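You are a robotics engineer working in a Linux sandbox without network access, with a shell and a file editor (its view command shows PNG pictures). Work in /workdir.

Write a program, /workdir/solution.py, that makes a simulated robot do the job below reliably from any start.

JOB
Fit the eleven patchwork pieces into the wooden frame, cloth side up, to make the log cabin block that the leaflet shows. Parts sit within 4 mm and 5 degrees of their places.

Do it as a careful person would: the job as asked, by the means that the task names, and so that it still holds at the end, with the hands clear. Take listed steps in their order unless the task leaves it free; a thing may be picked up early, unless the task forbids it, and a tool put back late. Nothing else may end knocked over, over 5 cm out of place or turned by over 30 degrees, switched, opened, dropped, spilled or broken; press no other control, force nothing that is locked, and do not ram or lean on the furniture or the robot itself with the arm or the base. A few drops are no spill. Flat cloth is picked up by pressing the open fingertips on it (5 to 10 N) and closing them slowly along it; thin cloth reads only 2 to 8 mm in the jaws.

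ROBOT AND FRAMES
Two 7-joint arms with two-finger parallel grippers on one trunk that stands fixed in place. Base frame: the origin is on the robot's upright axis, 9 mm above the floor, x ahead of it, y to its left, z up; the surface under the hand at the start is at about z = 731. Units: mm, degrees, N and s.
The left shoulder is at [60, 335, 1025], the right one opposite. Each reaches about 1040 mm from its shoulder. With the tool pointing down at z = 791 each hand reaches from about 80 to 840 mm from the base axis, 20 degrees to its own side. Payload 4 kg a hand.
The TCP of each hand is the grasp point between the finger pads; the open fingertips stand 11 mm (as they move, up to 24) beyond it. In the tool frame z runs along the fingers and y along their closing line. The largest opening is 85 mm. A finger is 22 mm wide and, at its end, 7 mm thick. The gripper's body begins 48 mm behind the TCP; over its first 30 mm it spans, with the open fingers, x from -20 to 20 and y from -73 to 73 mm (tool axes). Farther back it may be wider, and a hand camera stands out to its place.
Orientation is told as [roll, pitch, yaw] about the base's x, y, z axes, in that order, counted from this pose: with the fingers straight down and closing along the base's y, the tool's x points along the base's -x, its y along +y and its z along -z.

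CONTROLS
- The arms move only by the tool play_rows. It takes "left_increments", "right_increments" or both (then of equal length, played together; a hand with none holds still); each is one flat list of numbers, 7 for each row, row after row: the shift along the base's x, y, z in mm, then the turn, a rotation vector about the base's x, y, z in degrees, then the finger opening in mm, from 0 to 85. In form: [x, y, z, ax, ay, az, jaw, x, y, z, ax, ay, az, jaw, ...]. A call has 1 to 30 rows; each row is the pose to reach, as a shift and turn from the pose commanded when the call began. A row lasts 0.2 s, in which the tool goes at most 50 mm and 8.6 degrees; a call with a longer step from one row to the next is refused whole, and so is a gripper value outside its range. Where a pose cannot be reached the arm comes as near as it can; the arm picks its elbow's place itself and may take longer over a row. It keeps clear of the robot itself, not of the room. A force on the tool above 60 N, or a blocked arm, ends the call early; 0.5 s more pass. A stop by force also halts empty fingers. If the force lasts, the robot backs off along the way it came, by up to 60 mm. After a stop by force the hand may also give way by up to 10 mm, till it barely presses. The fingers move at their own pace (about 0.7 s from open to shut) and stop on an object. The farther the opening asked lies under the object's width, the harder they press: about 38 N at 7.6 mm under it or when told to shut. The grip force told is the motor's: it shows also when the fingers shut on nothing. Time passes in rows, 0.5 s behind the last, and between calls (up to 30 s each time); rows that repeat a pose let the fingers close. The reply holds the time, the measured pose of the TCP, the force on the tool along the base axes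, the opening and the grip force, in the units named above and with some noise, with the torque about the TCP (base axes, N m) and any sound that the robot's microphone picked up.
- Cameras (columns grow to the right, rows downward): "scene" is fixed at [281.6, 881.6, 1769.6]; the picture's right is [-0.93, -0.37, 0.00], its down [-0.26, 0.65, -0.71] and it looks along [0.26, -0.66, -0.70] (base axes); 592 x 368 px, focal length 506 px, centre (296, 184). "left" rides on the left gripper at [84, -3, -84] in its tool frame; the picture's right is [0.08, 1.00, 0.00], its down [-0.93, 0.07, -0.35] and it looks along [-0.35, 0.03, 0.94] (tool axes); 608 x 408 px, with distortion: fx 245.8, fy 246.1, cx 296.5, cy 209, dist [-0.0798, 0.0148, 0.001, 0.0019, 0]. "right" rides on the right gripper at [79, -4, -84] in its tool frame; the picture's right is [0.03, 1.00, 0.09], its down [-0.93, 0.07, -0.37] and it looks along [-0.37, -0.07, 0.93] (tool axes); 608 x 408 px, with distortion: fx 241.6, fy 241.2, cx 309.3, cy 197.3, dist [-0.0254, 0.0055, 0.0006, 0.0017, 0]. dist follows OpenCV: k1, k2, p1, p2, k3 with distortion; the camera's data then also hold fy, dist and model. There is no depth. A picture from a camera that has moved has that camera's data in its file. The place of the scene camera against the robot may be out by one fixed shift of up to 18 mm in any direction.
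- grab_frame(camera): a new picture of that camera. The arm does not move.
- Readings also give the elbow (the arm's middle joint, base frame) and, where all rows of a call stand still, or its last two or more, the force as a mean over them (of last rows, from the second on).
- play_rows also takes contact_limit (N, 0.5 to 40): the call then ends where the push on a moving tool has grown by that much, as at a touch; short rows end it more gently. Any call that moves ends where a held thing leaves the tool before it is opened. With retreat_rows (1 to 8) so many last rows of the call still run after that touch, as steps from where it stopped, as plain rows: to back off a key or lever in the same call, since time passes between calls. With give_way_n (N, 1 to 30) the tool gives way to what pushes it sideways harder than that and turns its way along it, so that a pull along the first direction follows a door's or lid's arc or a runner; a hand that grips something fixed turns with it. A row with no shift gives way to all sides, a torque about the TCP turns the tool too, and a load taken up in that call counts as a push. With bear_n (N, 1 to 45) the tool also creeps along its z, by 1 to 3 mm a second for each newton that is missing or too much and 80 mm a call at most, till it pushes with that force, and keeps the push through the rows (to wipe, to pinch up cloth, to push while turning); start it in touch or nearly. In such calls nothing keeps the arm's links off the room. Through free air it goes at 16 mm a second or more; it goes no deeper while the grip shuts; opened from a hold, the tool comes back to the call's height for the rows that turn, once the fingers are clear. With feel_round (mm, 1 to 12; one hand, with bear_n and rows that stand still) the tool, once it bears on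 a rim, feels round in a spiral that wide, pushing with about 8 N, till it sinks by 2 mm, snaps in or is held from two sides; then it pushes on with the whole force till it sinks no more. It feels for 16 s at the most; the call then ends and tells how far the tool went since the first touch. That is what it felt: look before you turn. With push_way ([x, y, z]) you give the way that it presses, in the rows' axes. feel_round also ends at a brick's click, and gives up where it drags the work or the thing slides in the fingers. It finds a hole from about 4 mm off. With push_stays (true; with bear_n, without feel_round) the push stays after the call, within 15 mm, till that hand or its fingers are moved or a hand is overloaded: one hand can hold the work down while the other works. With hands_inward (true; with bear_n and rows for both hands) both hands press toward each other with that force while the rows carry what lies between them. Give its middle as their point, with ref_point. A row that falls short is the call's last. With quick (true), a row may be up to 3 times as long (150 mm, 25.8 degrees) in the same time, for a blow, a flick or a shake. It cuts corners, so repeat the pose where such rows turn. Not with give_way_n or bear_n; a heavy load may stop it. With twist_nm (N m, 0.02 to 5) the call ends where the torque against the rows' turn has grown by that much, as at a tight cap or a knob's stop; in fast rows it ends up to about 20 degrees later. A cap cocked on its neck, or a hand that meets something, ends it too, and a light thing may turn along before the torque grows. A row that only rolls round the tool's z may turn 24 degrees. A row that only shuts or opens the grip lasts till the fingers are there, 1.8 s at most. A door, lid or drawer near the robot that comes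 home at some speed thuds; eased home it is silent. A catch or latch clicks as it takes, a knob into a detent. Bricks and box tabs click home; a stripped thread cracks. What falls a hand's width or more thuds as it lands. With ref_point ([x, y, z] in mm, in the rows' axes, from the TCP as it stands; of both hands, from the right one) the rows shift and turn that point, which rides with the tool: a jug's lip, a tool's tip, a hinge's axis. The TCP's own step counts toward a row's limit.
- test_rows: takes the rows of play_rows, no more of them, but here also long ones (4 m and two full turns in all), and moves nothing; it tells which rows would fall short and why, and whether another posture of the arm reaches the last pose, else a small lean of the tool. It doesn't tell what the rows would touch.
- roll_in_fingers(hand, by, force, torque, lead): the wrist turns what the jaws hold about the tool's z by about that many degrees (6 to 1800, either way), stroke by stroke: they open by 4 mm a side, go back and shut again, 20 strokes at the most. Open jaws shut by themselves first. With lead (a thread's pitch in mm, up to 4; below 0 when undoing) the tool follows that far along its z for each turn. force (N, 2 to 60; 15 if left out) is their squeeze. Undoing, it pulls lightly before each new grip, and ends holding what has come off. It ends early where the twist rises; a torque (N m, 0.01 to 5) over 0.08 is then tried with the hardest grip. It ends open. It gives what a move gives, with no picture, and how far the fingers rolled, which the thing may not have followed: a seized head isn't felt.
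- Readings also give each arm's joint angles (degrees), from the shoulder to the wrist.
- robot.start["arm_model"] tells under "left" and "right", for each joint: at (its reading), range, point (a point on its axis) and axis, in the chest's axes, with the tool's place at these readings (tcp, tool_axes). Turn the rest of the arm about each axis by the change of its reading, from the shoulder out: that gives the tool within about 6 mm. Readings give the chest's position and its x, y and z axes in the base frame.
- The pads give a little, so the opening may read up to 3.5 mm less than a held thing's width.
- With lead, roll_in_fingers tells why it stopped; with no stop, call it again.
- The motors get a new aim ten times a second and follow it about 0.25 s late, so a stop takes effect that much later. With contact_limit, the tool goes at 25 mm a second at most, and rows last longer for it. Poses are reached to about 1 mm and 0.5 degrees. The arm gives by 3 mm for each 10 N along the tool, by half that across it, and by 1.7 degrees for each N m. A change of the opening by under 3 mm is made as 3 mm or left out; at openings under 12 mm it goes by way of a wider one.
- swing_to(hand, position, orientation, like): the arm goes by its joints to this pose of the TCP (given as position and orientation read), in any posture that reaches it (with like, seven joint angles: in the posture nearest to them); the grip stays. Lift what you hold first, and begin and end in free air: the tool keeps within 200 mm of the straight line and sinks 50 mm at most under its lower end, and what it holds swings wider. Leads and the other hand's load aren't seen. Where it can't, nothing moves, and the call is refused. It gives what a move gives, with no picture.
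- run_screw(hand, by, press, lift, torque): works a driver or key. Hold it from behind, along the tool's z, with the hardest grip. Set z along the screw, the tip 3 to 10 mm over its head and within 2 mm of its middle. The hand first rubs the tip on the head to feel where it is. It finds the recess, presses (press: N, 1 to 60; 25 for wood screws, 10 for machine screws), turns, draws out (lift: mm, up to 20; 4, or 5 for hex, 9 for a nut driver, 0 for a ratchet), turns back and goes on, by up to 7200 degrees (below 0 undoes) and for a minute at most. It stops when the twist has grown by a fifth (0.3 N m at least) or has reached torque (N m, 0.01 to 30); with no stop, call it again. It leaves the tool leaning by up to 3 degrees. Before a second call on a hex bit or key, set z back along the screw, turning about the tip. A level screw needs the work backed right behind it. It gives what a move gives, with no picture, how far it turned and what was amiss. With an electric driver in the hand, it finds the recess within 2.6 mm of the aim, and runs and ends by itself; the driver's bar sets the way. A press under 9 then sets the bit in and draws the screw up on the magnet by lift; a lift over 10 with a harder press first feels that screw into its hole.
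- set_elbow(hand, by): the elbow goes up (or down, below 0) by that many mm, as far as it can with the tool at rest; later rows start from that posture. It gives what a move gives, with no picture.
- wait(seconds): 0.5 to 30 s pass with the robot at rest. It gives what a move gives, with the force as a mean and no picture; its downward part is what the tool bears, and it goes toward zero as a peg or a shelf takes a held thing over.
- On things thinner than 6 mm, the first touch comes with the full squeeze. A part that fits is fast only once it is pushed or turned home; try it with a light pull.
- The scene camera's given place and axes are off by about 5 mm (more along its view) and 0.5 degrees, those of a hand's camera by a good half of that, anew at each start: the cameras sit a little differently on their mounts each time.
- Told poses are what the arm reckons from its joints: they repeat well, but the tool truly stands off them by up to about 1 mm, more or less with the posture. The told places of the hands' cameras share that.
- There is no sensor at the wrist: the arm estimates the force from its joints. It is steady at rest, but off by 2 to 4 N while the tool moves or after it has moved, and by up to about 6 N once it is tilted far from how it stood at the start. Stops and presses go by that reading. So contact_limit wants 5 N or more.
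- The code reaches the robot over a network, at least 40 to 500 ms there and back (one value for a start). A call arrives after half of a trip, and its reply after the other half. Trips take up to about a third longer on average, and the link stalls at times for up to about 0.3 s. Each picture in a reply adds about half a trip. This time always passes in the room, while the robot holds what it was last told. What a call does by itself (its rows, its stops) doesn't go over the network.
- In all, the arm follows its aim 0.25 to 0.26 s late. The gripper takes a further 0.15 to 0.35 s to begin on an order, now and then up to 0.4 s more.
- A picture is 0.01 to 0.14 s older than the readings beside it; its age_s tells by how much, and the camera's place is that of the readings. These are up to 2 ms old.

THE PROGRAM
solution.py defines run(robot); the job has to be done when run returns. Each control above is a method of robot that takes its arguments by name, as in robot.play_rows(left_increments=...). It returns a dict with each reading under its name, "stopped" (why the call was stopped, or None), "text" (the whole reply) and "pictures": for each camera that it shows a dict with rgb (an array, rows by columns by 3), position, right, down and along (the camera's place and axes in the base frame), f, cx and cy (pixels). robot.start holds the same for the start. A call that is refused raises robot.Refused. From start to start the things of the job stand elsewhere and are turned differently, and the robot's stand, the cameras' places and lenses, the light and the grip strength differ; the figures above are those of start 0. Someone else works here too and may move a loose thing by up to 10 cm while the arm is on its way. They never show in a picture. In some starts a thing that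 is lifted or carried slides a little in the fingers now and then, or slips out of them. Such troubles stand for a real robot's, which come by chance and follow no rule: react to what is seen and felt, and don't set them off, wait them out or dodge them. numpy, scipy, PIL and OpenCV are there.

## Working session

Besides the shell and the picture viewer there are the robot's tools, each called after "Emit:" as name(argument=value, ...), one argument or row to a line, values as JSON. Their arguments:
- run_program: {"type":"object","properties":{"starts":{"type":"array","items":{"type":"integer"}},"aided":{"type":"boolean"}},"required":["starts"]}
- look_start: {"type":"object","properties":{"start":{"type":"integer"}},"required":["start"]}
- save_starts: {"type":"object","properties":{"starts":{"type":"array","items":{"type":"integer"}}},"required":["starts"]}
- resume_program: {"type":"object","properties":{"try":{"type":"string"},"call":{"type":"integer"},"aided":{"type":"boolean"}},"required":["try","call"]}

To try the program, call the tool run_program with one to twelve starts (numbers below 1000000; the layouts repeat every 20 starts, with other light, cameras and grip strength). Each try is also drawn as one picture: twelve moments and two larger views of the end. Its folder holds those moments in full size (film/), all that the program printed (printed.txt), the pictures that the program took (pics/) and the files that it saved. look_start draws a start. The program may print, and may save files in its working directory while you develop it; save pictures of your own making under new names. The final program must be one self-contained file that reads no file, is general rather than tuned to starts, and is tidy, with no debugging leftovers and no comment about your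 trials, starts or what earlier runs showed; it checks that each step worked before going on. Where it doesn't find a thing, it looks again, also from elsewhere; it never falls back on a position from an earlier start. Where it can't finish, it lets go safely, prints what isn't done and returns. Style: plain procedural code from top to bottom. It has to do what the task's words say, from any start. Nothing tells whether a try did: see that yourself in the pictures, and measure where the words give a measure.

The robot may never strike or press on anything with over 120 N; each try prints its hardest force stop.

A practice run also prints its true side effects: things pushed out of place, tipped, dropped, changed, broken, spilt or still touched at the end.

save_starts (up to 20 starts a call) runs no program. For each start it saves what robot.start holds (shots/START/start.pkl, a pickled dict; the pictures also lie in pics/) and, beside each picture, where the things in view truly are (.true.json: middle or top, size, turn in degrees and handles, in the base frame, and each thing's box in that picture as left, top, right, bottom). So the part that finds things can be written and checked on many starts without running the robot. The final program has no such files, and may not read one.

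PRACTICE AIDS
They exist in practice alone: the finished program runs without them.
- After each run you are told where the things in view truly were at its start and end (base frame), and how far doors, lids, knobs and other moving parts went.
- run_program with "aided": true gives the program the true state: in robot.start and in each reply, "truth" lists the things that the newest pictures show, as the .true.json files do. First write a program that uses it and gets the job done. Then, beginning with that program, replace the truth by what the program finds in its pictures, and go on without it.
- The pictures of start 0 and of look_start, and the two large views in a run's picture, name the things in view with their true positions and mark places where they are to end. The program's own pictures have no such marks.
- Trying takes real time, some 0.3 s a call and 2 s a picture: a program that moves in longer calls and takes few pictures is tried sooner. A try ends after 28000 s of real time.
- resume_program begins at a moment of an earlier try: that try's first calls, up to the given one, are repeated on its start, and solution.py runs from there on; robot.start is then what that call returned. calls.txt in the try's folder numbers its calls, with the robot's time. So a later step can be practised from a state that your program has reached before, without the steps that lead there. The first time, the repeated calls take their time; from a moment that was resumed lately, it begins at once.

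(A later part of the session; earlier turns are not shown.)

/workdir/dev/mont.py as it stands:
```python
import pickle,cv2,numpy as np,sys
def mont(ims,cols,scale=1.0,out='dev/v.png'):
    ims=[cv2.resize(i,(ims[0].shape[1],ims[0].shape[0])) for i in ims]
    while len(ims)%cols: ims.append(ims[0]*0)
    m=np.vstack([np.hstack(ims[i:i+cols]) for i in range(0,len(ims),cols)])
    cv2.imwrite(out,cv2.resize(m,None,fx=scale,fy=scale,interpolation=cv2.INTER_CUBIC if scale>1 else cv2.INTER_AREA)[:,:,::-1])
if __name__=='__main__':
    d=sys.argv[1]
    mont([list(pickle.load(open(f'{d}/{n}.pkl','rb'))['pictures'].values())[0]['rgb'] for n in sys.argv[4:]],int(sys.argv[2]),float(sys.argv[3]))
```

View /workdir/dev/v.png

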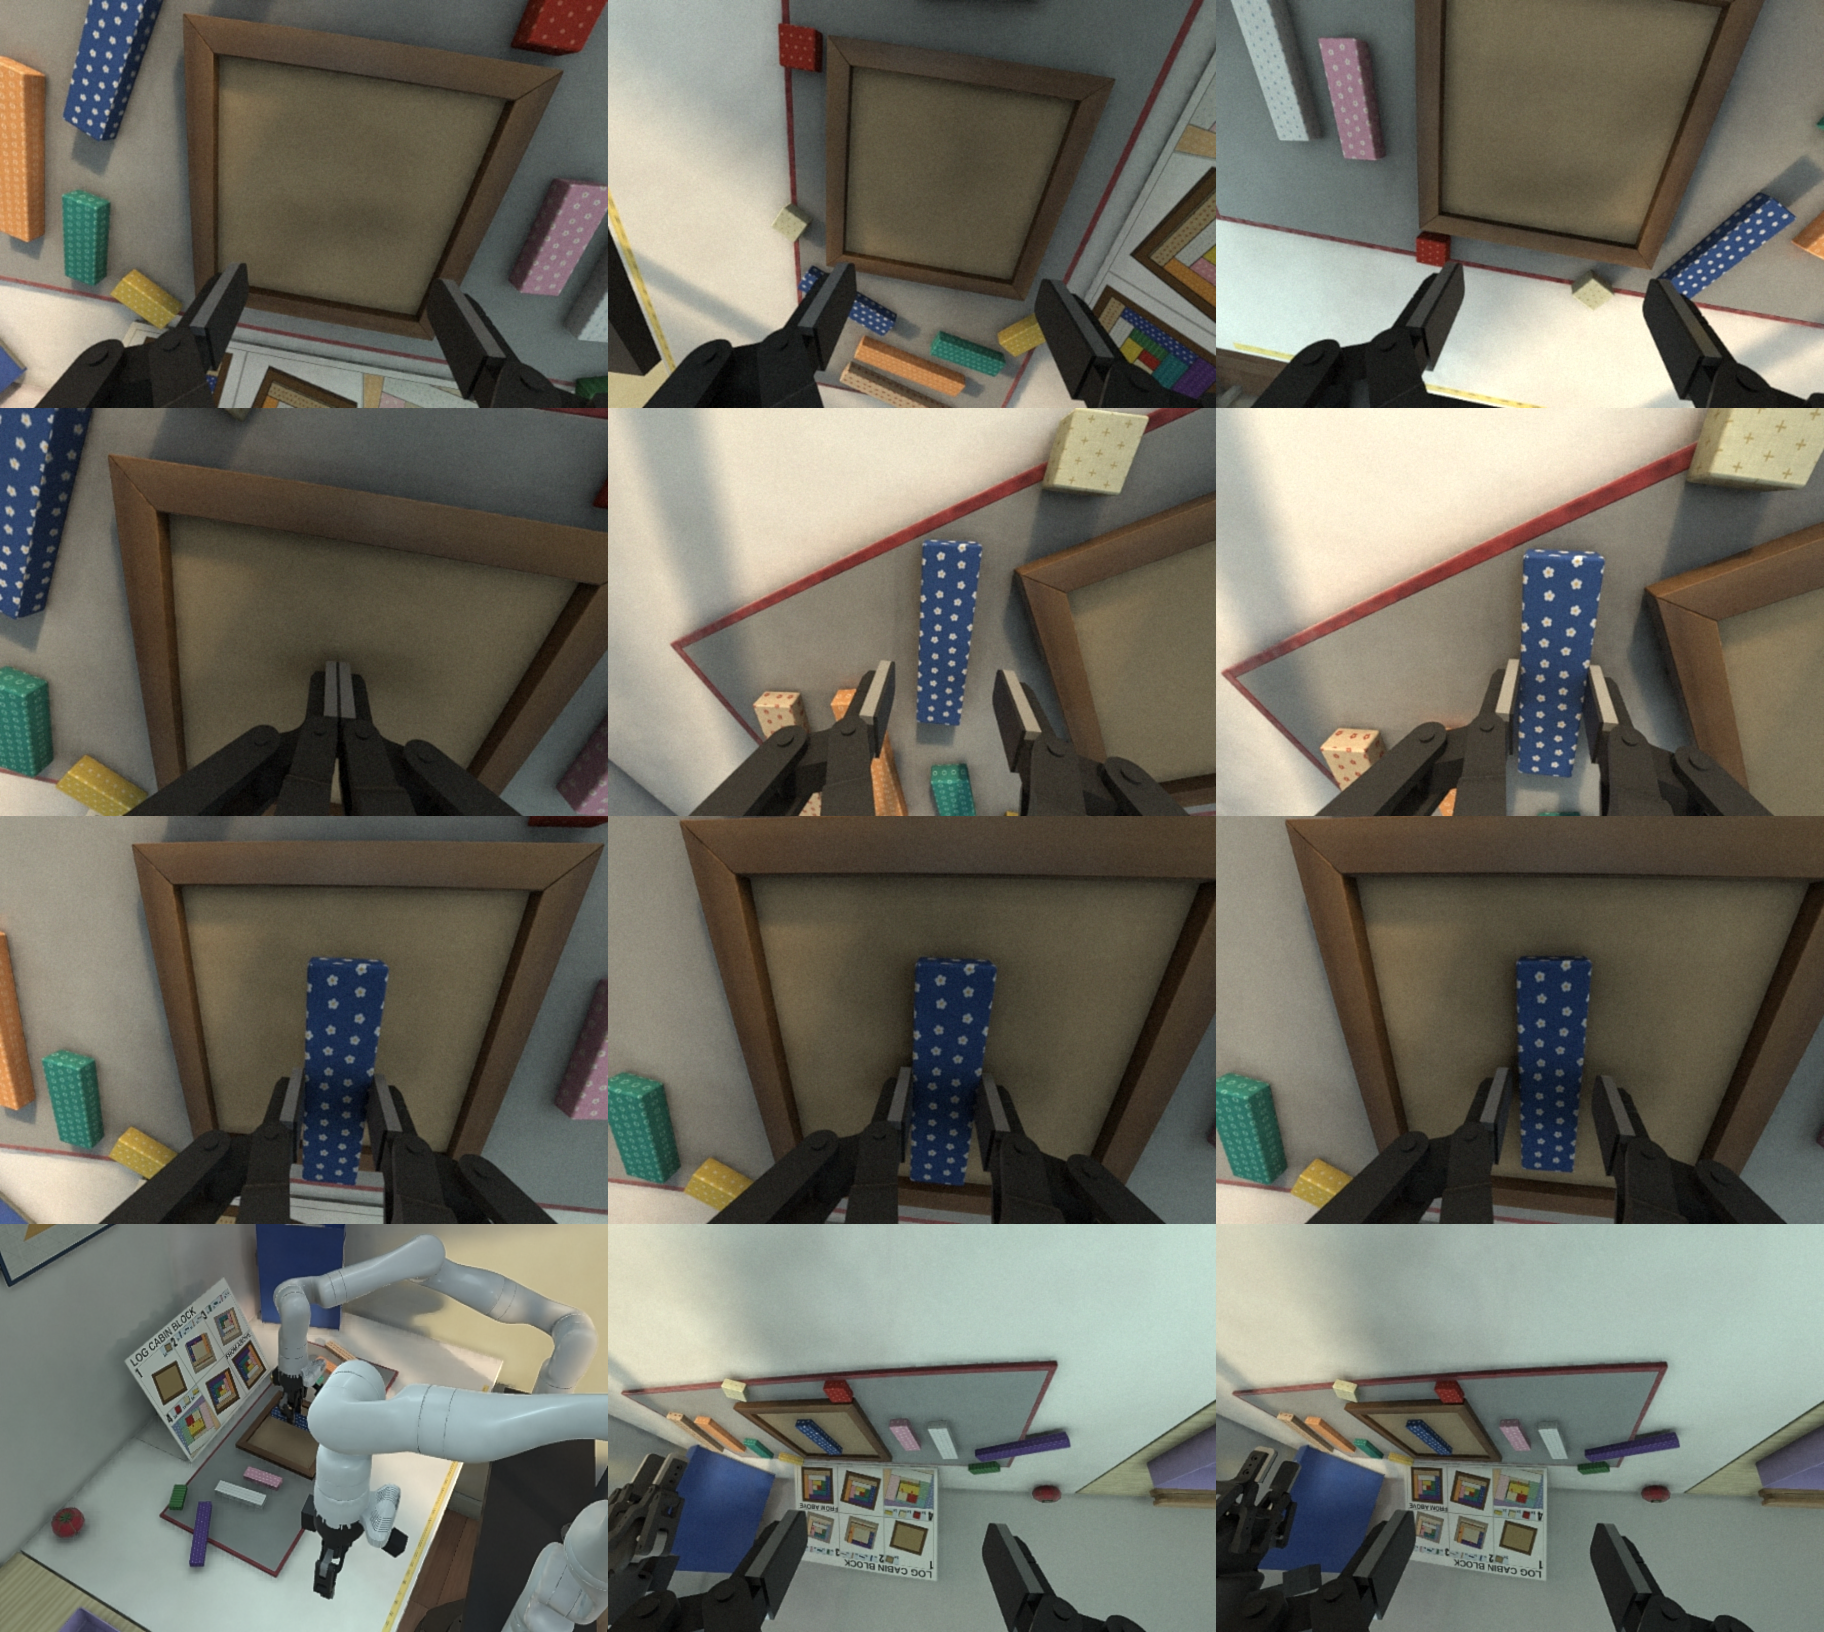

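```bash
cd /workdir && cat > dev/geo.py <<'E'
import numpy as np,cv2,pickle
def project(c,P):
    q=(np.asarray(P,float)-c['position'])@np.array([c['right'],c['down'],c['along']]).T
    x,y=q[...,0]/q[...,2],q[...,1]/q[...,2]
    k1,k2,p1,p2,k3=c.get('dist',np.zeros(5)); r=x*x+y*y; g=1+r*(k1+r*(k2+r*k3))
    return np.stack([c['f']*(x*g+2*p1*x*y+p2*(r+2*x*x))+c['cx'],c.get('fy',c['f'])*(y*g+p1*(r+2*y*y)+2*p2*x*y)+c['cy']],-1)
def ortho(c,o,ex,ey,w,h,res):
    a=(np.arange(int(w/res))+.5)*res-w/2;b=(np.arange(int(h/res))+.5)*res-h/2
    P=np.array(o)+a[None,:,None]*np.array(ex)-b[:,None,None]*np.array(ey)
    uv=project(c,P).astype(np.float32)
    return cv2.remap(c['rgb'],uv[...,0],uv[...,1],cv2.INTER_CUBIC)
def load(p): return list(pickle.load(open(p,'rb'))['pictures'].values())[0]
E
cat > dev/b.py <<'E'
import sys; sys.path.insert(0,'dev')
from geo import *; from mont import mont
a=np.radians(-97);ex=[np.cos(a),np.sin(a),0];ey=[-np.sin(a),np.cos(a),0]
ims=[]
for n in('fr0','fr1'):
    c=load(f'runs/003_start0/{n}.pkl')
    im=ortho(c,[687,-59,754],ex,ey,270,270,.3);ims.append(im)
    for pr in (im[400:500].mean((0,2)),im[:,400:500].mean((1,2))):
        g=np.gradient(np.log(pr))
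        print([(round((i+.5)*.3-135,1),round(g[i],3)) for i in range(2,len(g)-2) if abs(g[i])>.025 and abs(g[i])==abs(g[i-2:i+3]).max()].__str__().replace('np.float64',''))
mont(ims,2)
E
python3 dev/b.py
```

```text
[(-122.5, (-0.091)), (-102.2, (-0.155)), (-98.8, (-0.046)), (-96.8, (0.223)), (93.2, (-0.143)), (94.9, (0.028)), (97.3, (0.098)), (118.0, (0.056))]
[(-123.8, (-0.055)), (-103.0, (-0.079)), (-95.0, (0.131)), (92.2, (-0.026)), (95.2, (-0.131)), (96.1, (0.189)), (116.5, (-0.063))]
[(-115.7, (-0.04)), (-95.6, (-0.085)), (-93.2, (0.027)), (-91.1, (0.037)), (96.8, (-0.11)), (103.3, (0.079)), (123.8, (0.064))]
[(-122.5, (-0.045)), (-102.2, (-0.115)), (-98.0, (0.155)), (93.4, (-0.174)), (95.8, (0.158)), (116.2, (0.025))]
```

View /workdir/dev/v.png

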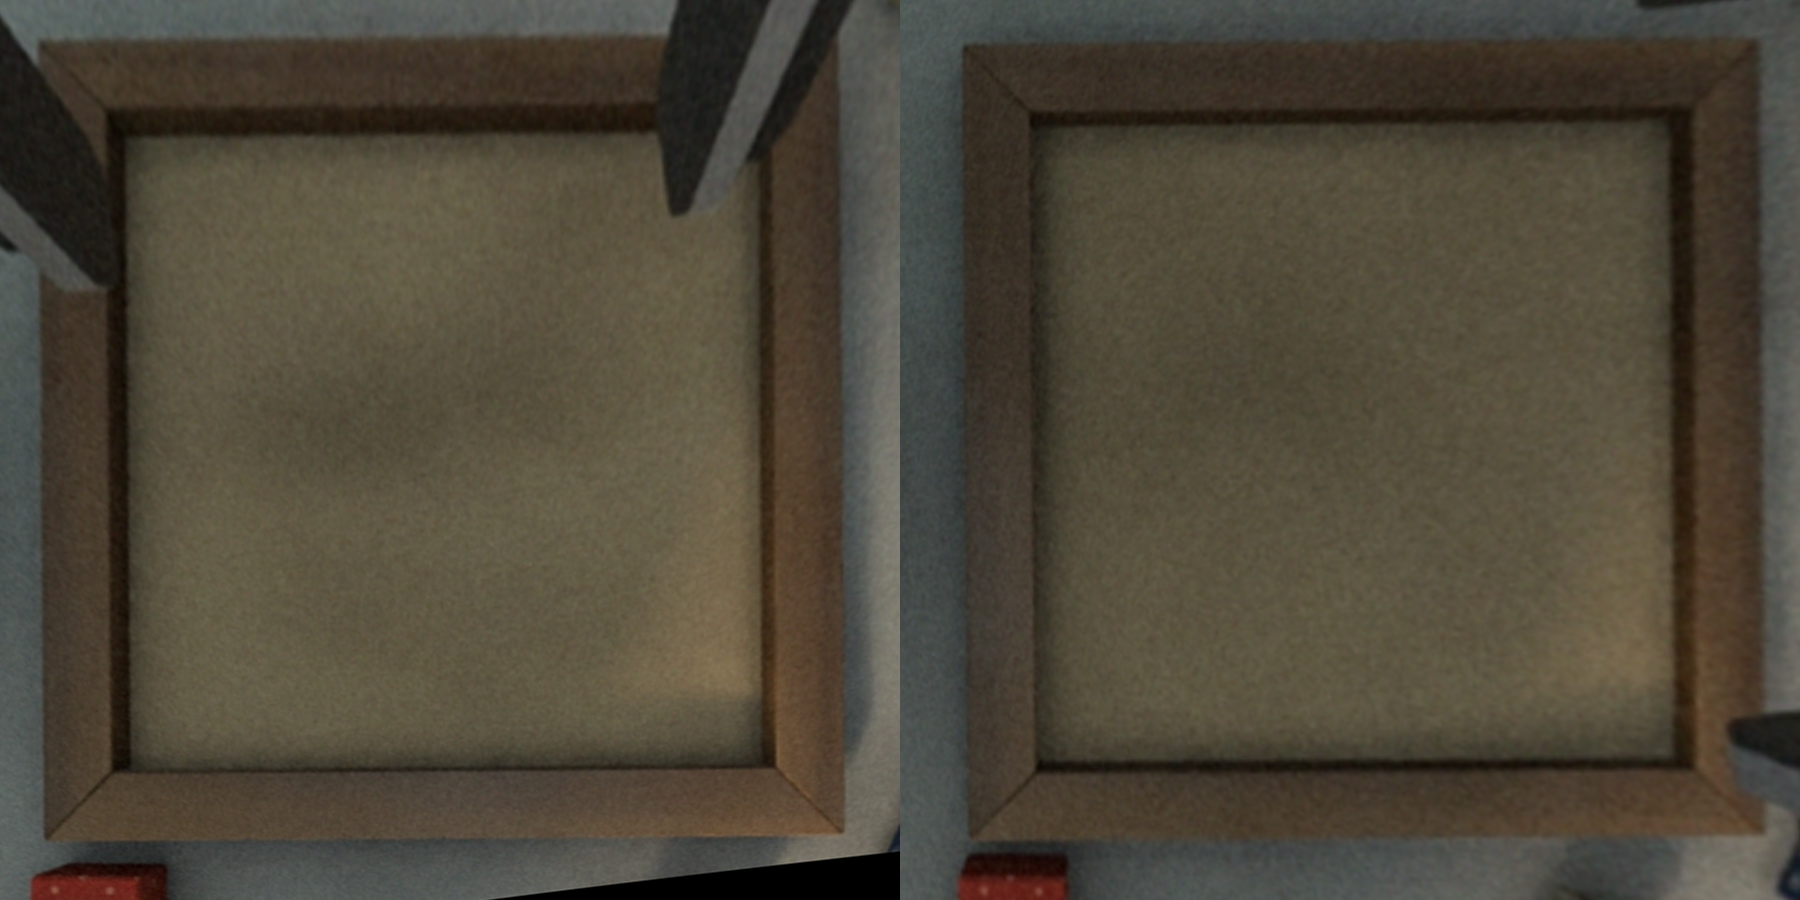

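```bash
cd /workdir
cat > dev/p1.py <<'E'
"""Fit the eleven patchwork pieces into the frame, as the leaflet shows.

Poses are 4 x 4 matrices in the base frame, in mm. The frame's and the board's
own axes are x away from the robot, y to its left and z up; a piece's are x
along its length and z out of its cloth side.
"""
from itertools import product
from types import SimpleNamespace

import cv2
import numpy as np
from scipy.optimize import least_squares
from scipy.spatial.transform import Rotation

HANDS = ("left", "right")
SIDE = {"left": 1.0, "right": -1.0}
OTHER = {"left": "right", "right": "left"}
DOWN = np.diag([-1.0, 1.0, -1.0, 1.0])
WRIST = 309.5           # from the wrist's bend to the TCP
STRETCH = 729.0         # farthest usable distance of the wrist from the shoulder
TABLE_GUESS = 740.0


class Stuck(Exception):
    """A step cannot be done."""


# ---------------------------------------------------------------- geometry

def shift(x=0.0, y=0.0, z=0.0):
    pose = np.eye(4)
    pose[:3, 3] = x, y, z
    return pose


def turn(x=0.0, y=0.0, z=0.0):
    """The pose that turns by a rotation vector given in degrees."""
    pose = np.eye(4)
    pose[:3, :3] = cv2.Rodrigues(np.radians([float(x), float(y), float(z)]))[0]
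    return pose


def inverse(pose):
    back = np.eye(4)
    back[:3, :3] = pose[:3, :3].T
    back[:3, 3] = -pose[:3, :3].T @ pose[:3, 3]
    return back


def carried(pose, points):
    """Points given in the axes of a pose, in the axes that the pose is given in."""
    return np.asarray(points, float) @ pose[:3, :3].T + pose[:3, 3]


def turn_vector(pose):
    return Rotation.from_matrix(pose[:3, :3]).as_rotvec(degrees=True)


def heading(vector):
    return np.degrees(np.arctan2(vector[1], vector[0]))


def wrapped(angle, period=360.0):
    return (angle + period / 2) % period - period / 2


def tool_pose(position, yaw, lean=(0.0, 0.0)):
    return shift(*position) @ turn(*lean) @ turn(z=yaw) @ DOWN


def lean_and_yaw(pose):
    """Split a tool pose into a lean (a level rotation vector) and a yaw."""
    up = -pose[:3, 2]
    axis = np.array([-up[1], up[0]])
    sine = np.linalg.norm(axis)
    lean = axis / max(sine, 1e-9) * np.degrees(np.arctan2(sine, up[2]))
    return lean, heading(-(turn(*-lean) @ pose)[:3, 0])


def tip_reach(opening):
    """How far the fingertips stand beyond the TCP."""
    return float(np.interp(opening, [0, 15, 32, 45, 60, 72, 85], [24.3, 24.6, 23.7, 22.0, 19.1, 15.8, 11.3]))


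# ------------------------------------------------------------------ motion

def measured(job, hand):
    pose = shift(*job.reading[hand + "_position"])
    pose[:3, :3] = Rotation.from_euler("xyz", job.reading[hand + "_orientation"], degrees=True).as_matrix()
    return pose @ DOWN


def arm_line(job, hand, pose):
    """From the shoulder to the wrist."""
    return pose[:3, 3] - WRIST * pose[:3, 2] - job.shoulder[hand]


def winding(job, hand, pose):
    """The tool's yaw against the arm, 0 to 360: the last joint cannot pass through 0."""
    return (lean_and_yaw(pose)[1] - heading(arm_line(job, hand, pose))) % 360


def in_reach(job, hand, pose, spare=0.0):
    return (330 < np.linalg.norm(arm_line(job, hand, pose)) < STRETCH - spare
            and 14 < winding(job, hand, pose) < 346)


def leaned_into_reach(job, hand, pose, spare=8.0):
    """The pose, leaning toward the shoulder by as little as the arm needs."""
    line = arm_line(job, hand, pose)
    axis = np.array([line[1], -line[0]]) / np.hypot(*line[:2])
    about = shift(*pose[:3, 3])
    for angle in range(0, 50):
        leaned = about @ turn(*axis * angle) @ inverse(about) @ pose
        if np.linalg.norm(arm_line(job, hand, leaned)) < STRETCH - spare:
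            break
    return leaned


def play(job, hand, poses, jaw=None, **options):
    """Go through the poses, one row each. Tells whether the last one was reached."""
    if jaw is not None:
        job.jaw[hand] = float(np.clip(jaw, 0, 85))
    for first in range(0, len(poses), 30):
        aim, part, rows = job.aim[hand], poses[first:first + 30], []
        for pose in part:
            rows += [*(pose[:3, 3] - aim[:3, 3]), *turn_vector(pose @ inverse(aim)), job.jaw[hand]]
        job.reading = job.robot.play_rows(**{hand + "_increments": [float(v) for v in rows]}, **options)
        actual, aim = measured(job, hand), part[-1]
        gap, twist = actual[:3, 3] - aim[:3, 3], turn_vector(inverse(aim) @ actual)
        if job.reading["stopped"] or np.linalg.norm(gap) > 5 or np.linalg.norm(twist) > 2.5:
            job.aim[hand] = actual
            return False
        # The robot does not tell its commanded pose, so our copy is drawn toward the readings.
        job.aim[hand] = shift(*0.2 * gap) @ aim @ turn(*0.2 * twist)
    return True


def straight(start, end, step=30.0, swing=6.0):
    """Poses along the straight way from one pose to another, the first one left out."""
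    way, twist = end[:3, 3] - start[:3, 3], turn_vector(inverse(start) @ end)
    count = max(1, int(np.ceil(max(np.linalg.norm(way) / step, np.linalg.norm(twist) / swing))))
    return [shift(*way * k / count) @ start @ turn(*twist * k / count) for k in range(1, count + 1)]


def move(job, hand, *stations, step=30.0, swing=6.0, rest=0, **options):
    """Go straight from station to station, and rest at the last one for some rows."""
    poses = [job.aim[hand]]
    for station in stations:
        poses += straight(poses[-1], station, step, swing)
    return play(job, hand, poses[1:] + poses[-1:] * rest, **options)


def sweep(job, hand, start, wound, end):
    """Poses from start (where the tool's winding is as given) to end, the way round that the wrist allows."""
    (lean0, yaw0), (lean1, yaw1) = lean_and_yaw(start), lean_and_yaw(end)
    spin = (winding(job, hand, end) - wound
            + wrapped(heading(arm_line(job, hand, end)) - heading(arm_line(job, hand, start))))
    spin += wrapped(yaw1 - yaw0 - spin)
    way = end[:3, 3] - start[:3, 3]
    count = int(np.ceil(max(np.linalg.norm(way) / 32, np.hypot(spin, np.linalg.norm(lean1 - lean0)) / 6.5, 1)))
    pace = np.array([0.3, 0.7] + [1.0] * max(count - 2, 0) + [0.7, 0.3])
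    poses = [start]
    for part in np.cumsum(pace) / pace.sum():
        pose = tool_pose(start[:3, 3] + part * way, yaw0 + part * spin, lean0 + part * (lean1 - lean0))
        poses += straight(poses[-1], leaned_into_reach(job, hand, pose, 0.0), 45.0, 8.0)
    return poses[1:]


def present_winding(job, hand):
    told = 180 - SIDE[hand] * job.reading[hand + "_joint angles"][6]
    return told + wrapped(winding(job, hand, job.aim[hand]) - told)


def viewpoint(job, hand, eye, wound=35.0):
    """The tool pose that puts the camera about at eye, yawed so far from the arm's line to its inner side."""
    yaw = heading(np.asarray(eye) - job.shoulder[hand]) + SIDE[hand] * wound
    pose = tool_pose(eye, yaw) @ shift(*-job.mount[hand][:3, 3])
    return leaned_into_reach(job, hand, pose)


def camera_pose(picture):
    pose = shift(*picture["position"])
    left, _, right = np.linalg.svd(np.array([picture["right"], picture["down"], picture["along"]], float).T)
    pose[:3, :3] = left @ right
    return pose


def begin(robot):
    job = SimpleNamespace(robot=robot, reading=robot.start, aim={}, jaw={}, shoulder={}, mount={}, fix={})
    for hand in HANDS:
        job.aim[hand] = measured(job, hand)
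        job.jaw[hand] = min(85.0, robot.start[hand + "_opening"])
        job.shoulder[hand] = np.array([60.0, 335.0 * SIDE[hand], robot.start["chest position"][2]])
        picture = robot.start["pictures"].get(hand) or robot.grab_frame(camera=hand)["pictures"][hand]
        job.mount[hand] = inverse(job.aim[hand]) @ camera_pose(picture)
        job.fix[hand] = np.eye(4)
    return job
E
cat dev/p1.py > solution.py; cat >> solution.py <<'E'
import pickle
def run(robot):
    job=begin(robot); T={}; V=[]; touch={}
    def upd(r):
        for t in r['truth']: T[t['name']]=t
    upd(robot.start)
    def go(h,pose,jaw=None):
        ps=sweep(job,h,job.aim[h],present_winding(job,h),pose)
        ok=play(job,h,ps+ps[-1:],jaw=jaw)
        if not ok: print('SHORT',h,pose[:3,3].round(),job.reading[h+'_position'],job.reading[h+'_joint angles'],job.reading['stopped'])
    def snap(h,tag):
        r=robot.grab_frame(camera=h); upd(r)
        V.append(dict(hand=h,tag=tag,pic=r['pictures'][h],tool=measured(job,h),opening=job.reading[h+'_opening'],joints=job.reading[h+'_joint angles']))
    for h in HANDS:
        V.append(dict(hand=h,tag='start',pic=robot.start['pictures'][h],tool=measured(job,h),opening=85))
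    park={h:viewpoint(job,h,[330,SIDE[h]*380,1090]) for h in HANDS}
    order=sorted(HANDS,key=lambda h:abs(job.aim[h][1,3]))
    for h in order:
        go(OTHER[h],park[OTHER[h]])
        go(h,viewpoint(job,h,[560,SIDE[h]*20,1120]),85); snap(h,'first')
        f=T['wooden block frame']; F=shift(*f['centre'][:2],f['foot_top_z'][0])@turn(z=f['yaw']+90)
        s=SIDE[h]
        for eye,w in (([-150,s*300,300],30),([0,s*280,290],30),([0,s*100,290],30),([-160,s*120,300],30)):
            go(h,viewpoint(job,h,carried(F,eye),w)); snap(h,'survey')
        az=heading(F[:3,3]-job.shoulder[h])
        for w,hh,back in((25,200,40),(110,220,30),(195,260,0),(110,170,60)):
            d=turn(z=az+s*w)[:3,0]
            go(h,viewpoint(job,h,F[:3,3]-back*d+[0,0,hh],w)); snap(h,'calib')
        p=carried(F,[-50,s*50,50]); P=leaned_into_reach(job,h,tool_pose(p,az+s*60))
        go(h,P,15); snap(h,'low')
        move(job,h,shift(z=-35)@P,step=2,contact_limit=6); touch[h]=(measured(job,h),job.reading[h+'_opening'])
        move(job,h,shift(z=90)@P,jaw=85)
        P=shift(*carried(F,[60,-60 if h=='right' else 0,150]))@turn(z=f['yaw']+90)@turn(y=-35)@turn(z=s*0)@DOWN
        if in_reach(job,h,P): go(h,P); snap(h,'leaf')
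        else: print('no leaf',h,winding(job,h,P))
    pickle.dump(dict(T=T,V=V,touch=touch,mount=job.mount,shoulder=job.shoulder),open('data.pkl','wb'))
E
python3 - <<'E'
import sys,pickle; sys.path.insert(0,'dev')
from p1 import *
for s in range(20):
    d=pickle.load(open(f'shots/{s}/start.pkl','rb'))
    j=begin(SimpleNamespace(start=d))
    print(s,*[(j.mount[h][:3,3].round(),j.mount[h][:3,2].round(2),d['pictures'][h]['f'],d[h+'_joint angles'][6]) for h in HANDS],d['chest position'],d['arm_model']['left']['point'][1])
E
```

```text
0 (array([ 83.,  -2., -85.]), array([-0.35,  0.03,  0.94]), 245.8, 142.0) (array([ 78.,  -5., -84.]), array([-0.37, -0.07,  0.93]), 241.6, 143.1) [0.1, -0.1, 1024.6] [60.3, 335.4, 0.0]
1 (array([ 80.,  -3., -83.]), array([-0.35, -0.05,  0.93]), 260.5, 138.9) (array([ 76.,  -6., -86.]), array([-0.42,  0.01,  0.91]), 278.8, 136.9) [-0.1, 0.0, 1024.8] [55.9, 333.5, 0.0]
2 (array([ 79.,   1., -86.]), array([-0.45,  0.  ,  0.89]), 254.1, 125.9) (array([ 79.,   1., -84.]), array([-0.48,  0.04,  0.88]), 221.9, -139.3) [-0.0, -0.2, 1025.0] [62.8, 334.6, 0.0]
3 (array([ 81.,  -1., -81.]), array([-0.44, -0.05,  0.9 ]), 276.9, -160.6) (array([ 82.,  -4., -83.]), array([-0.44,  0.01,  0.9 ]), 260.1, 135.2) [0.1, -0.0, 1024.9] [61.7, 335.1, 0.0]
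4 (array([ 81.,   0., -86.]), array([-0.45,  0.03,  0.89]), 245.8, 159.7) (array([ 78.,  -6., -81.]), array([-0.5 , -0.07,  0.86]), 236.9, 140.7) [0.1, -0.1, 1024.8] [58.9, 335.3, 0.0]
5 (array([ 78.,   6., -81.]), array([-0.39,  0.01,  0.92]), 212.3, 132.3) (array([ 74.,   3., -82.]), array([-0.47,  0.07,  0.88]), 215.9, 151.0) [-0.0, -0.1, 1024.8] [57.2, 334.6, 0.0]
6 (array([ 82.,  -1., -84.]), array([-0.42, -0.06,  0.91]), 244.3, 139.0) (array([ 82.,   3., -83.]), array([-0.37,  0.02,  0.93]), 257.1, 140.6) [0.1, 0.1, 1024.7] [57.5, 334.7, 0.0]
7 (array([ 75.,  -0., -81.]), array([-0.45,  0.06,  0.89]), 236.9, 140.2) (array([ 74.,  -3., -81.]), array([-0.35,  0.05,  0.93]), 214.3, 141.5) [-0.1, 0.1, 1024.9] [57.0, 334.5, 0.0]
8 (array([ 76.,  -6., -83.]), array([-0.42, -0.04,  0.91]), 219.1, 146.1) (array([ 81.,  -1., -85.]), array([-0.48,  0.05,  0.88]), 283.5, 136.2) [-0.0, 0.1, 1024.8] [59.1, 335.3, 0.0]
9 (array([ 82.,  -5., -84.]), array([-0.36,  0.05,  0.93]), 255.8, 162.4) (array([ 81.,  -5., -81.]), array([-0.41,  0.04,  0.91]), 224.8, 143.4) [0.2, 0.0, 1024.8] [58.1, 335.0, 0.0]
10 (array([ 85.,  -3., -86.]), array([-0.42,  0.01,  0.91]), 241.4, 153.4) (array([ 77.,  -4., -80.]), array([-0.46, -0.05,  0.89]), 215.0, 139.0) [0.1, 0.0, 1024.7] [57.7, 334.8, 0.0]
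11 (array([ 83.,  -2., -86.]), array([-0.5 , -0.06,  0.87]), 241.9, 146.4) (array([ 75.,   2., -82.]), array([-0.43, -0.01,  0.91]), 247.2, 143.6) [-0.1, 0.1, 1024.8] [58.8, 335.2, 0.0]
12 (array([ 78.,  -2., -83.]), array([-0.36, -0.03,  0.93]), 223.8, 165.3) (array([ 76.,  -2., -84.]), array([-0.35,  0.02,  0.94]), 220.4, 141.6) [0.1, 0.0, 1024.6] [59.2, 335.3, 0.0]
13 (array([ 74.,  -6., -80.]), array([-0.36,  0.02,  0.93]), 247.4, -149.4) (array([ 76.,  -1., -84.]), array([-0.46,  0.01,  0.89]), 261.4, 141.3) [-0.1, 0.0, 1025.0] [62.3, 334.9, 0.0]
14 (array([ 82.,   2., -85.]), array([-0.38, -0.05,  0.92]), 329.1, 143.7) (array([ 76.,   2., -81.]), array([-0.48,  0.05,  0.87]), 248.5, 138.2) [-0.1, -0.1, 1024.8] [59.6, 335.4, 0.0]
15 (array([ 79.,  -2., -81.]), array([-0.39,  0.02,  0.92]), 232.0, 139.6) (array([ 74.,  -4., -83.]), array([-0.44,  0.02,  0.9 ]), 217.6, 145.8) [0.0, 0.1, 1024.7] [56.9, 334.4, 0.0]
16 (array([ 84.,   3., -86.]), array([-0.38,  0.04,  0.92]), 278.3, -157.8) (array([ 79.,  -0., -81.]), array([-0.49,  0.05,  0.87]), 302.3, 138.6) [0.0, 0.1, 1024.7] [61.6, 335.1, 0.0]
17 (array([ 82.,   1., -85.]), array([-0.45,  0.01,  0.89]), 225.0, 142.8) (array([ 79.,  -1., -82.]), array([-0.38,  0.06,  0.92]), 258.0, 140.0) [0.0, -0.0, 1024.7] [58.6, 335.2, 0.0]
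18 (array([ 73.,  -1., -81.]), array([-0.35,  0.07,  0.93]), 273.2, 144.8) (array([ 76.,  -2., -81.]), array([-0.36, -0.04,  0.93]), 212.6, -151.2) [-0.1, -0.0, 1024.9] [60.0, 335.4, 0.0]
19 (array([ 74.,   6., -85.]), array([-0.5 ,  0.05,  0.87]), 237.9, 150.5) (array([ 75.,   0., -84.]), array([-0.44, -0.03,  0.9 ]), 244.4, 139.6) [-0.1, -0.0, 1024.7] [56.9, 334.4, 0.0]
```

Emit:
run_program(
  starts=[0,7],
  aided=true,
)

```text
start 0: the program ran to its end; ended at 94 s after 50 calls; force stops 0; side effects: none; picture: runs/004_start0/film.png
truly, at the start (base frame, mm): red patchwork square middle [557.0, 61.0, 748.0], turned 172.0 degrees; cream patchwork square middle [521.0, -110.0, 748.0], turned -38.0 degrees; yellow patchwork strip middle [805.0, -247.0, 748.0], turned -133.0 degrees; green patchwork strip middle [873.0, 243.0, 748.0], turned -72.0 degrees; teal patchwork strip middle [736.0, -294.0, 748.0], turned 160.0 degrees; pink patchwork strip middle [702.0, 116.0, 748.0], turned 179.0 degrees; white patchwork strip middle [733.0, 179.0, 748.0], turned -179.0 degrees; blue patchwork strip middle [578.0, -220.0, 748.0], turned 147.0 degrees; purple patchwork strip middle [772.0, 309.0, 748.0], turned 112.0 degrees; orange patchwork strip middle [660.0, -333.0, 748.0], turned -23.0 degrees; beige patchwork strip middle [644.0, -407.0, 748.0], turned 151.0 degrees; wooden block frame middle [687.0, -59.0, 747.0], turned -97.0 degrees; red-edged project board middle [687.0, -59.0, 736.0], turned -97.0 degrees
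truly, at the end (base frame, mm): red patchwork square middle [557.0, 61.0, 748.0], turned 172.0 degrees; yellow patchwork strip middle [805.0, -247.0, 748.0], turned -133.0 degrees; green patchwork strip middle [873.0, 243.0, 748.0], turned -72.0 degrees; teal patchwork strip middle [736.0, -294.0, 748.0], turned 160.0 degrees; pink patchwork strip middle [702.0, 116.0, 748.0], turned 179.0 degrees; white patchwork strip middle [733.0, 179.0, 748.0], turned -179.0 degrees; blue patchwork strip middle [578.0, -220.0, 748.0], turned 147.0 degrees; purple patchwork strip middle [772.0, 309.0, 748.0], turned 112.0 degrees; orange patchwork strip middle [660.0, -333.0, 748.0], turned -23.0 degrees; beige patchwork strip middle [644.0, -407.0, 748.0], turned 151.0 degrees; wooden block frame middle [687.0, -59.0, 747.0], turned -97.0 degrees; red-edged project board middle [687.0, -59.0, 736.0], turned -97.0 degrees; log cabin leaflet middle [976.0, -90.0, 864.0], turned -97.0 degrees

start 7: the program ran to its end; ended at 109 s after 50 calls; force stops 0; side effects: none; picture: runs/004_start7/film.png
truly, at the start (base frame, mm): red patchwork square middle [510.0, 118.0, 762.0], turned 34.0 degrees; cream patchwork square middle [526.0, 288.0, 762.0], turned -104.0 degrees; yellow patchwork strip middle [741.0, -116.0, 762.0], turned -22.0 degrees; green patchwork strip middle [813.0, 379.0, 762.0], turned 4.0 degrees; teal patchwork strip middle [728.0, 217.0, 762.0], turned -172.0 degrees; pink patchwork strip middle [848.0, -204.0, 759.0], turned 86.0 degrees; white patchwork strip middle [646.0, 353.0, 762.0], turned 4.0 degrees; blue patchwork strip middle [538.0, -179.0, 762.0], turned 90.0 degrees; purple patchwork strip middle [697.0, -194.0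, 762.0], turned -37.0 degrees; orange patchwork strip middle [825.0, 459.0, 758.0], turned 151.0 degrees; beige patchwork strip middle [654.0, -325.0, 760.0], turned 163.0 degrees; wooden block frame middle [669.0, 68.0, 761.0], turned -89.0 degrees; red-edged project board middle [669.0, 68.0, 749.0], turned -89.0 degrees
truly, at the end (base frame, mm): red patchwork square middle [510.0, 118.0, 762.0], turned 34.0 degrees; cream patchwork square middle [526.0, 288.0, 762.0], turned -104.0 degrees; yellow patchwork strip middle [741.0, -116.0, 762.0], turned -22.0 degrees; green patchwork strip middle [813.0, 379.0, 762.0], turned 4.0 degrees; teal patchwork strip middle [728.0, 217.0, 762.0], turned -172.0 degrees; pink patchwork strip middle [848.0, -204.0, 759.0], turned 86.0 degrees; white patchwork strip middle [646.0, 353.0, 762.0], turned 4.0 degrees; blue patchwork strip middle [538.0, -179.0, 762.0], turned 90.0 degrees; purple patchwork strip middle [697.0, -194.0, 762.0], turned -37.0 degrees; orange patchwork strip middle [825.0, 459.0, 758.0], turned 151.0 degrees; beige patchwork strip middle [654.0, -325.0, 760.0], turned 163.0 degrees; wooden block frame middle [669.0, 68.0, 761.0], turned -89.0 degrees; red-edged project board middle [669.0, 68.0, 749.0], turned -89.0 degrees; log cabin leaflet middle [955.0, 112.0, 877.0], turned -89.0 degrees
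```

```bash
cd /workdir; cat runs/004_start*/printed.txt; python3 - <<'E'
import sys,pickle; sys.path.insert(0,'dev')
from mont import mont
d=pickle.load(open('runs/004_start7/data.pkl','rb'))
for v in d['V'][2:]: print(v['hand'],v['tag'],v['joints'])
mont([v['pic']['rgb'] for v in d['V']],4,.78)
E
```

```text
right first [21.4, 56.2, -39.8, 23.0, 33.6, 103.5, 140.9]
right survey [-14.0, 41.0, -43.3, 71.2, 27.6, 77.6, 134.8]
right survey [2.1, 62.9, -36.9, 22.3, 32.9, 96.0, 146.1]
right survey [16.9, 62.7, -36.6, 24.1, 34.0, 84.5, 145.0]
right survey [11.2, 48.5, -42.3, 56.1, 30.6, 84.7, 136.5]
right calib [26.1, 70.4, -38.5, 23.8, 37.4, 79.8, 149.1]
right calib [24.2, 66.1, -28.5, 26.6, 26.5, 85.2, 69.0]
right calib [29.0, 55.7, -18.2, 40.1, 15.0, 85.7, -22.1]
right calib [26.3, 70.1, -28.6, 27.0, 27.4, 80.7, 68.8]
right low [18.9, 65.4, -37.2, 50.6, 35.1, 72.6, 105.2]
right leaf [21.6, 52.1, -27.2, 67.8, 59.9, 46.7, 110.5]
left first [18.8, 57.8, -55.1, 24.3, 46.8, 104.5, 137.9]
left survey [-38.8, 45.4, -61.7, 75.2, 39.4, 81.3, 126.0]
left survey [-13.9, 63.5, -52.2, 26.2, 45.9, 99.1, 142.1]
left survey [3.5, 64.3, -53.0, 24.1, 47.9, 96.3, 142.5]
left survey [-14.5, 47.1, -61.3, 71.5, 40.4, 83.3, 126.2]
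left calib [12.9, 70.9, -53.0, 27.1, 48.7, 91.7, 145.7]
left calib [5.2, 61.2, -45.8, 46.0, 39.2, 83.9, 59.6]
left calib [11.5, 46.7, -30.2, 62.4, 22.3, 76.0, -30.3]
left calib [8.2, 66.0, -45.7, 45.3, 41.5, 80.6, 58.9]
left low [-2.2, 63.6, -53.6, 69.7, 50.4, 69.7, 92.1]
left leaf [4.5, 53.6, -48.0, 77.2, 77.8, 52.7, 103.3]
```

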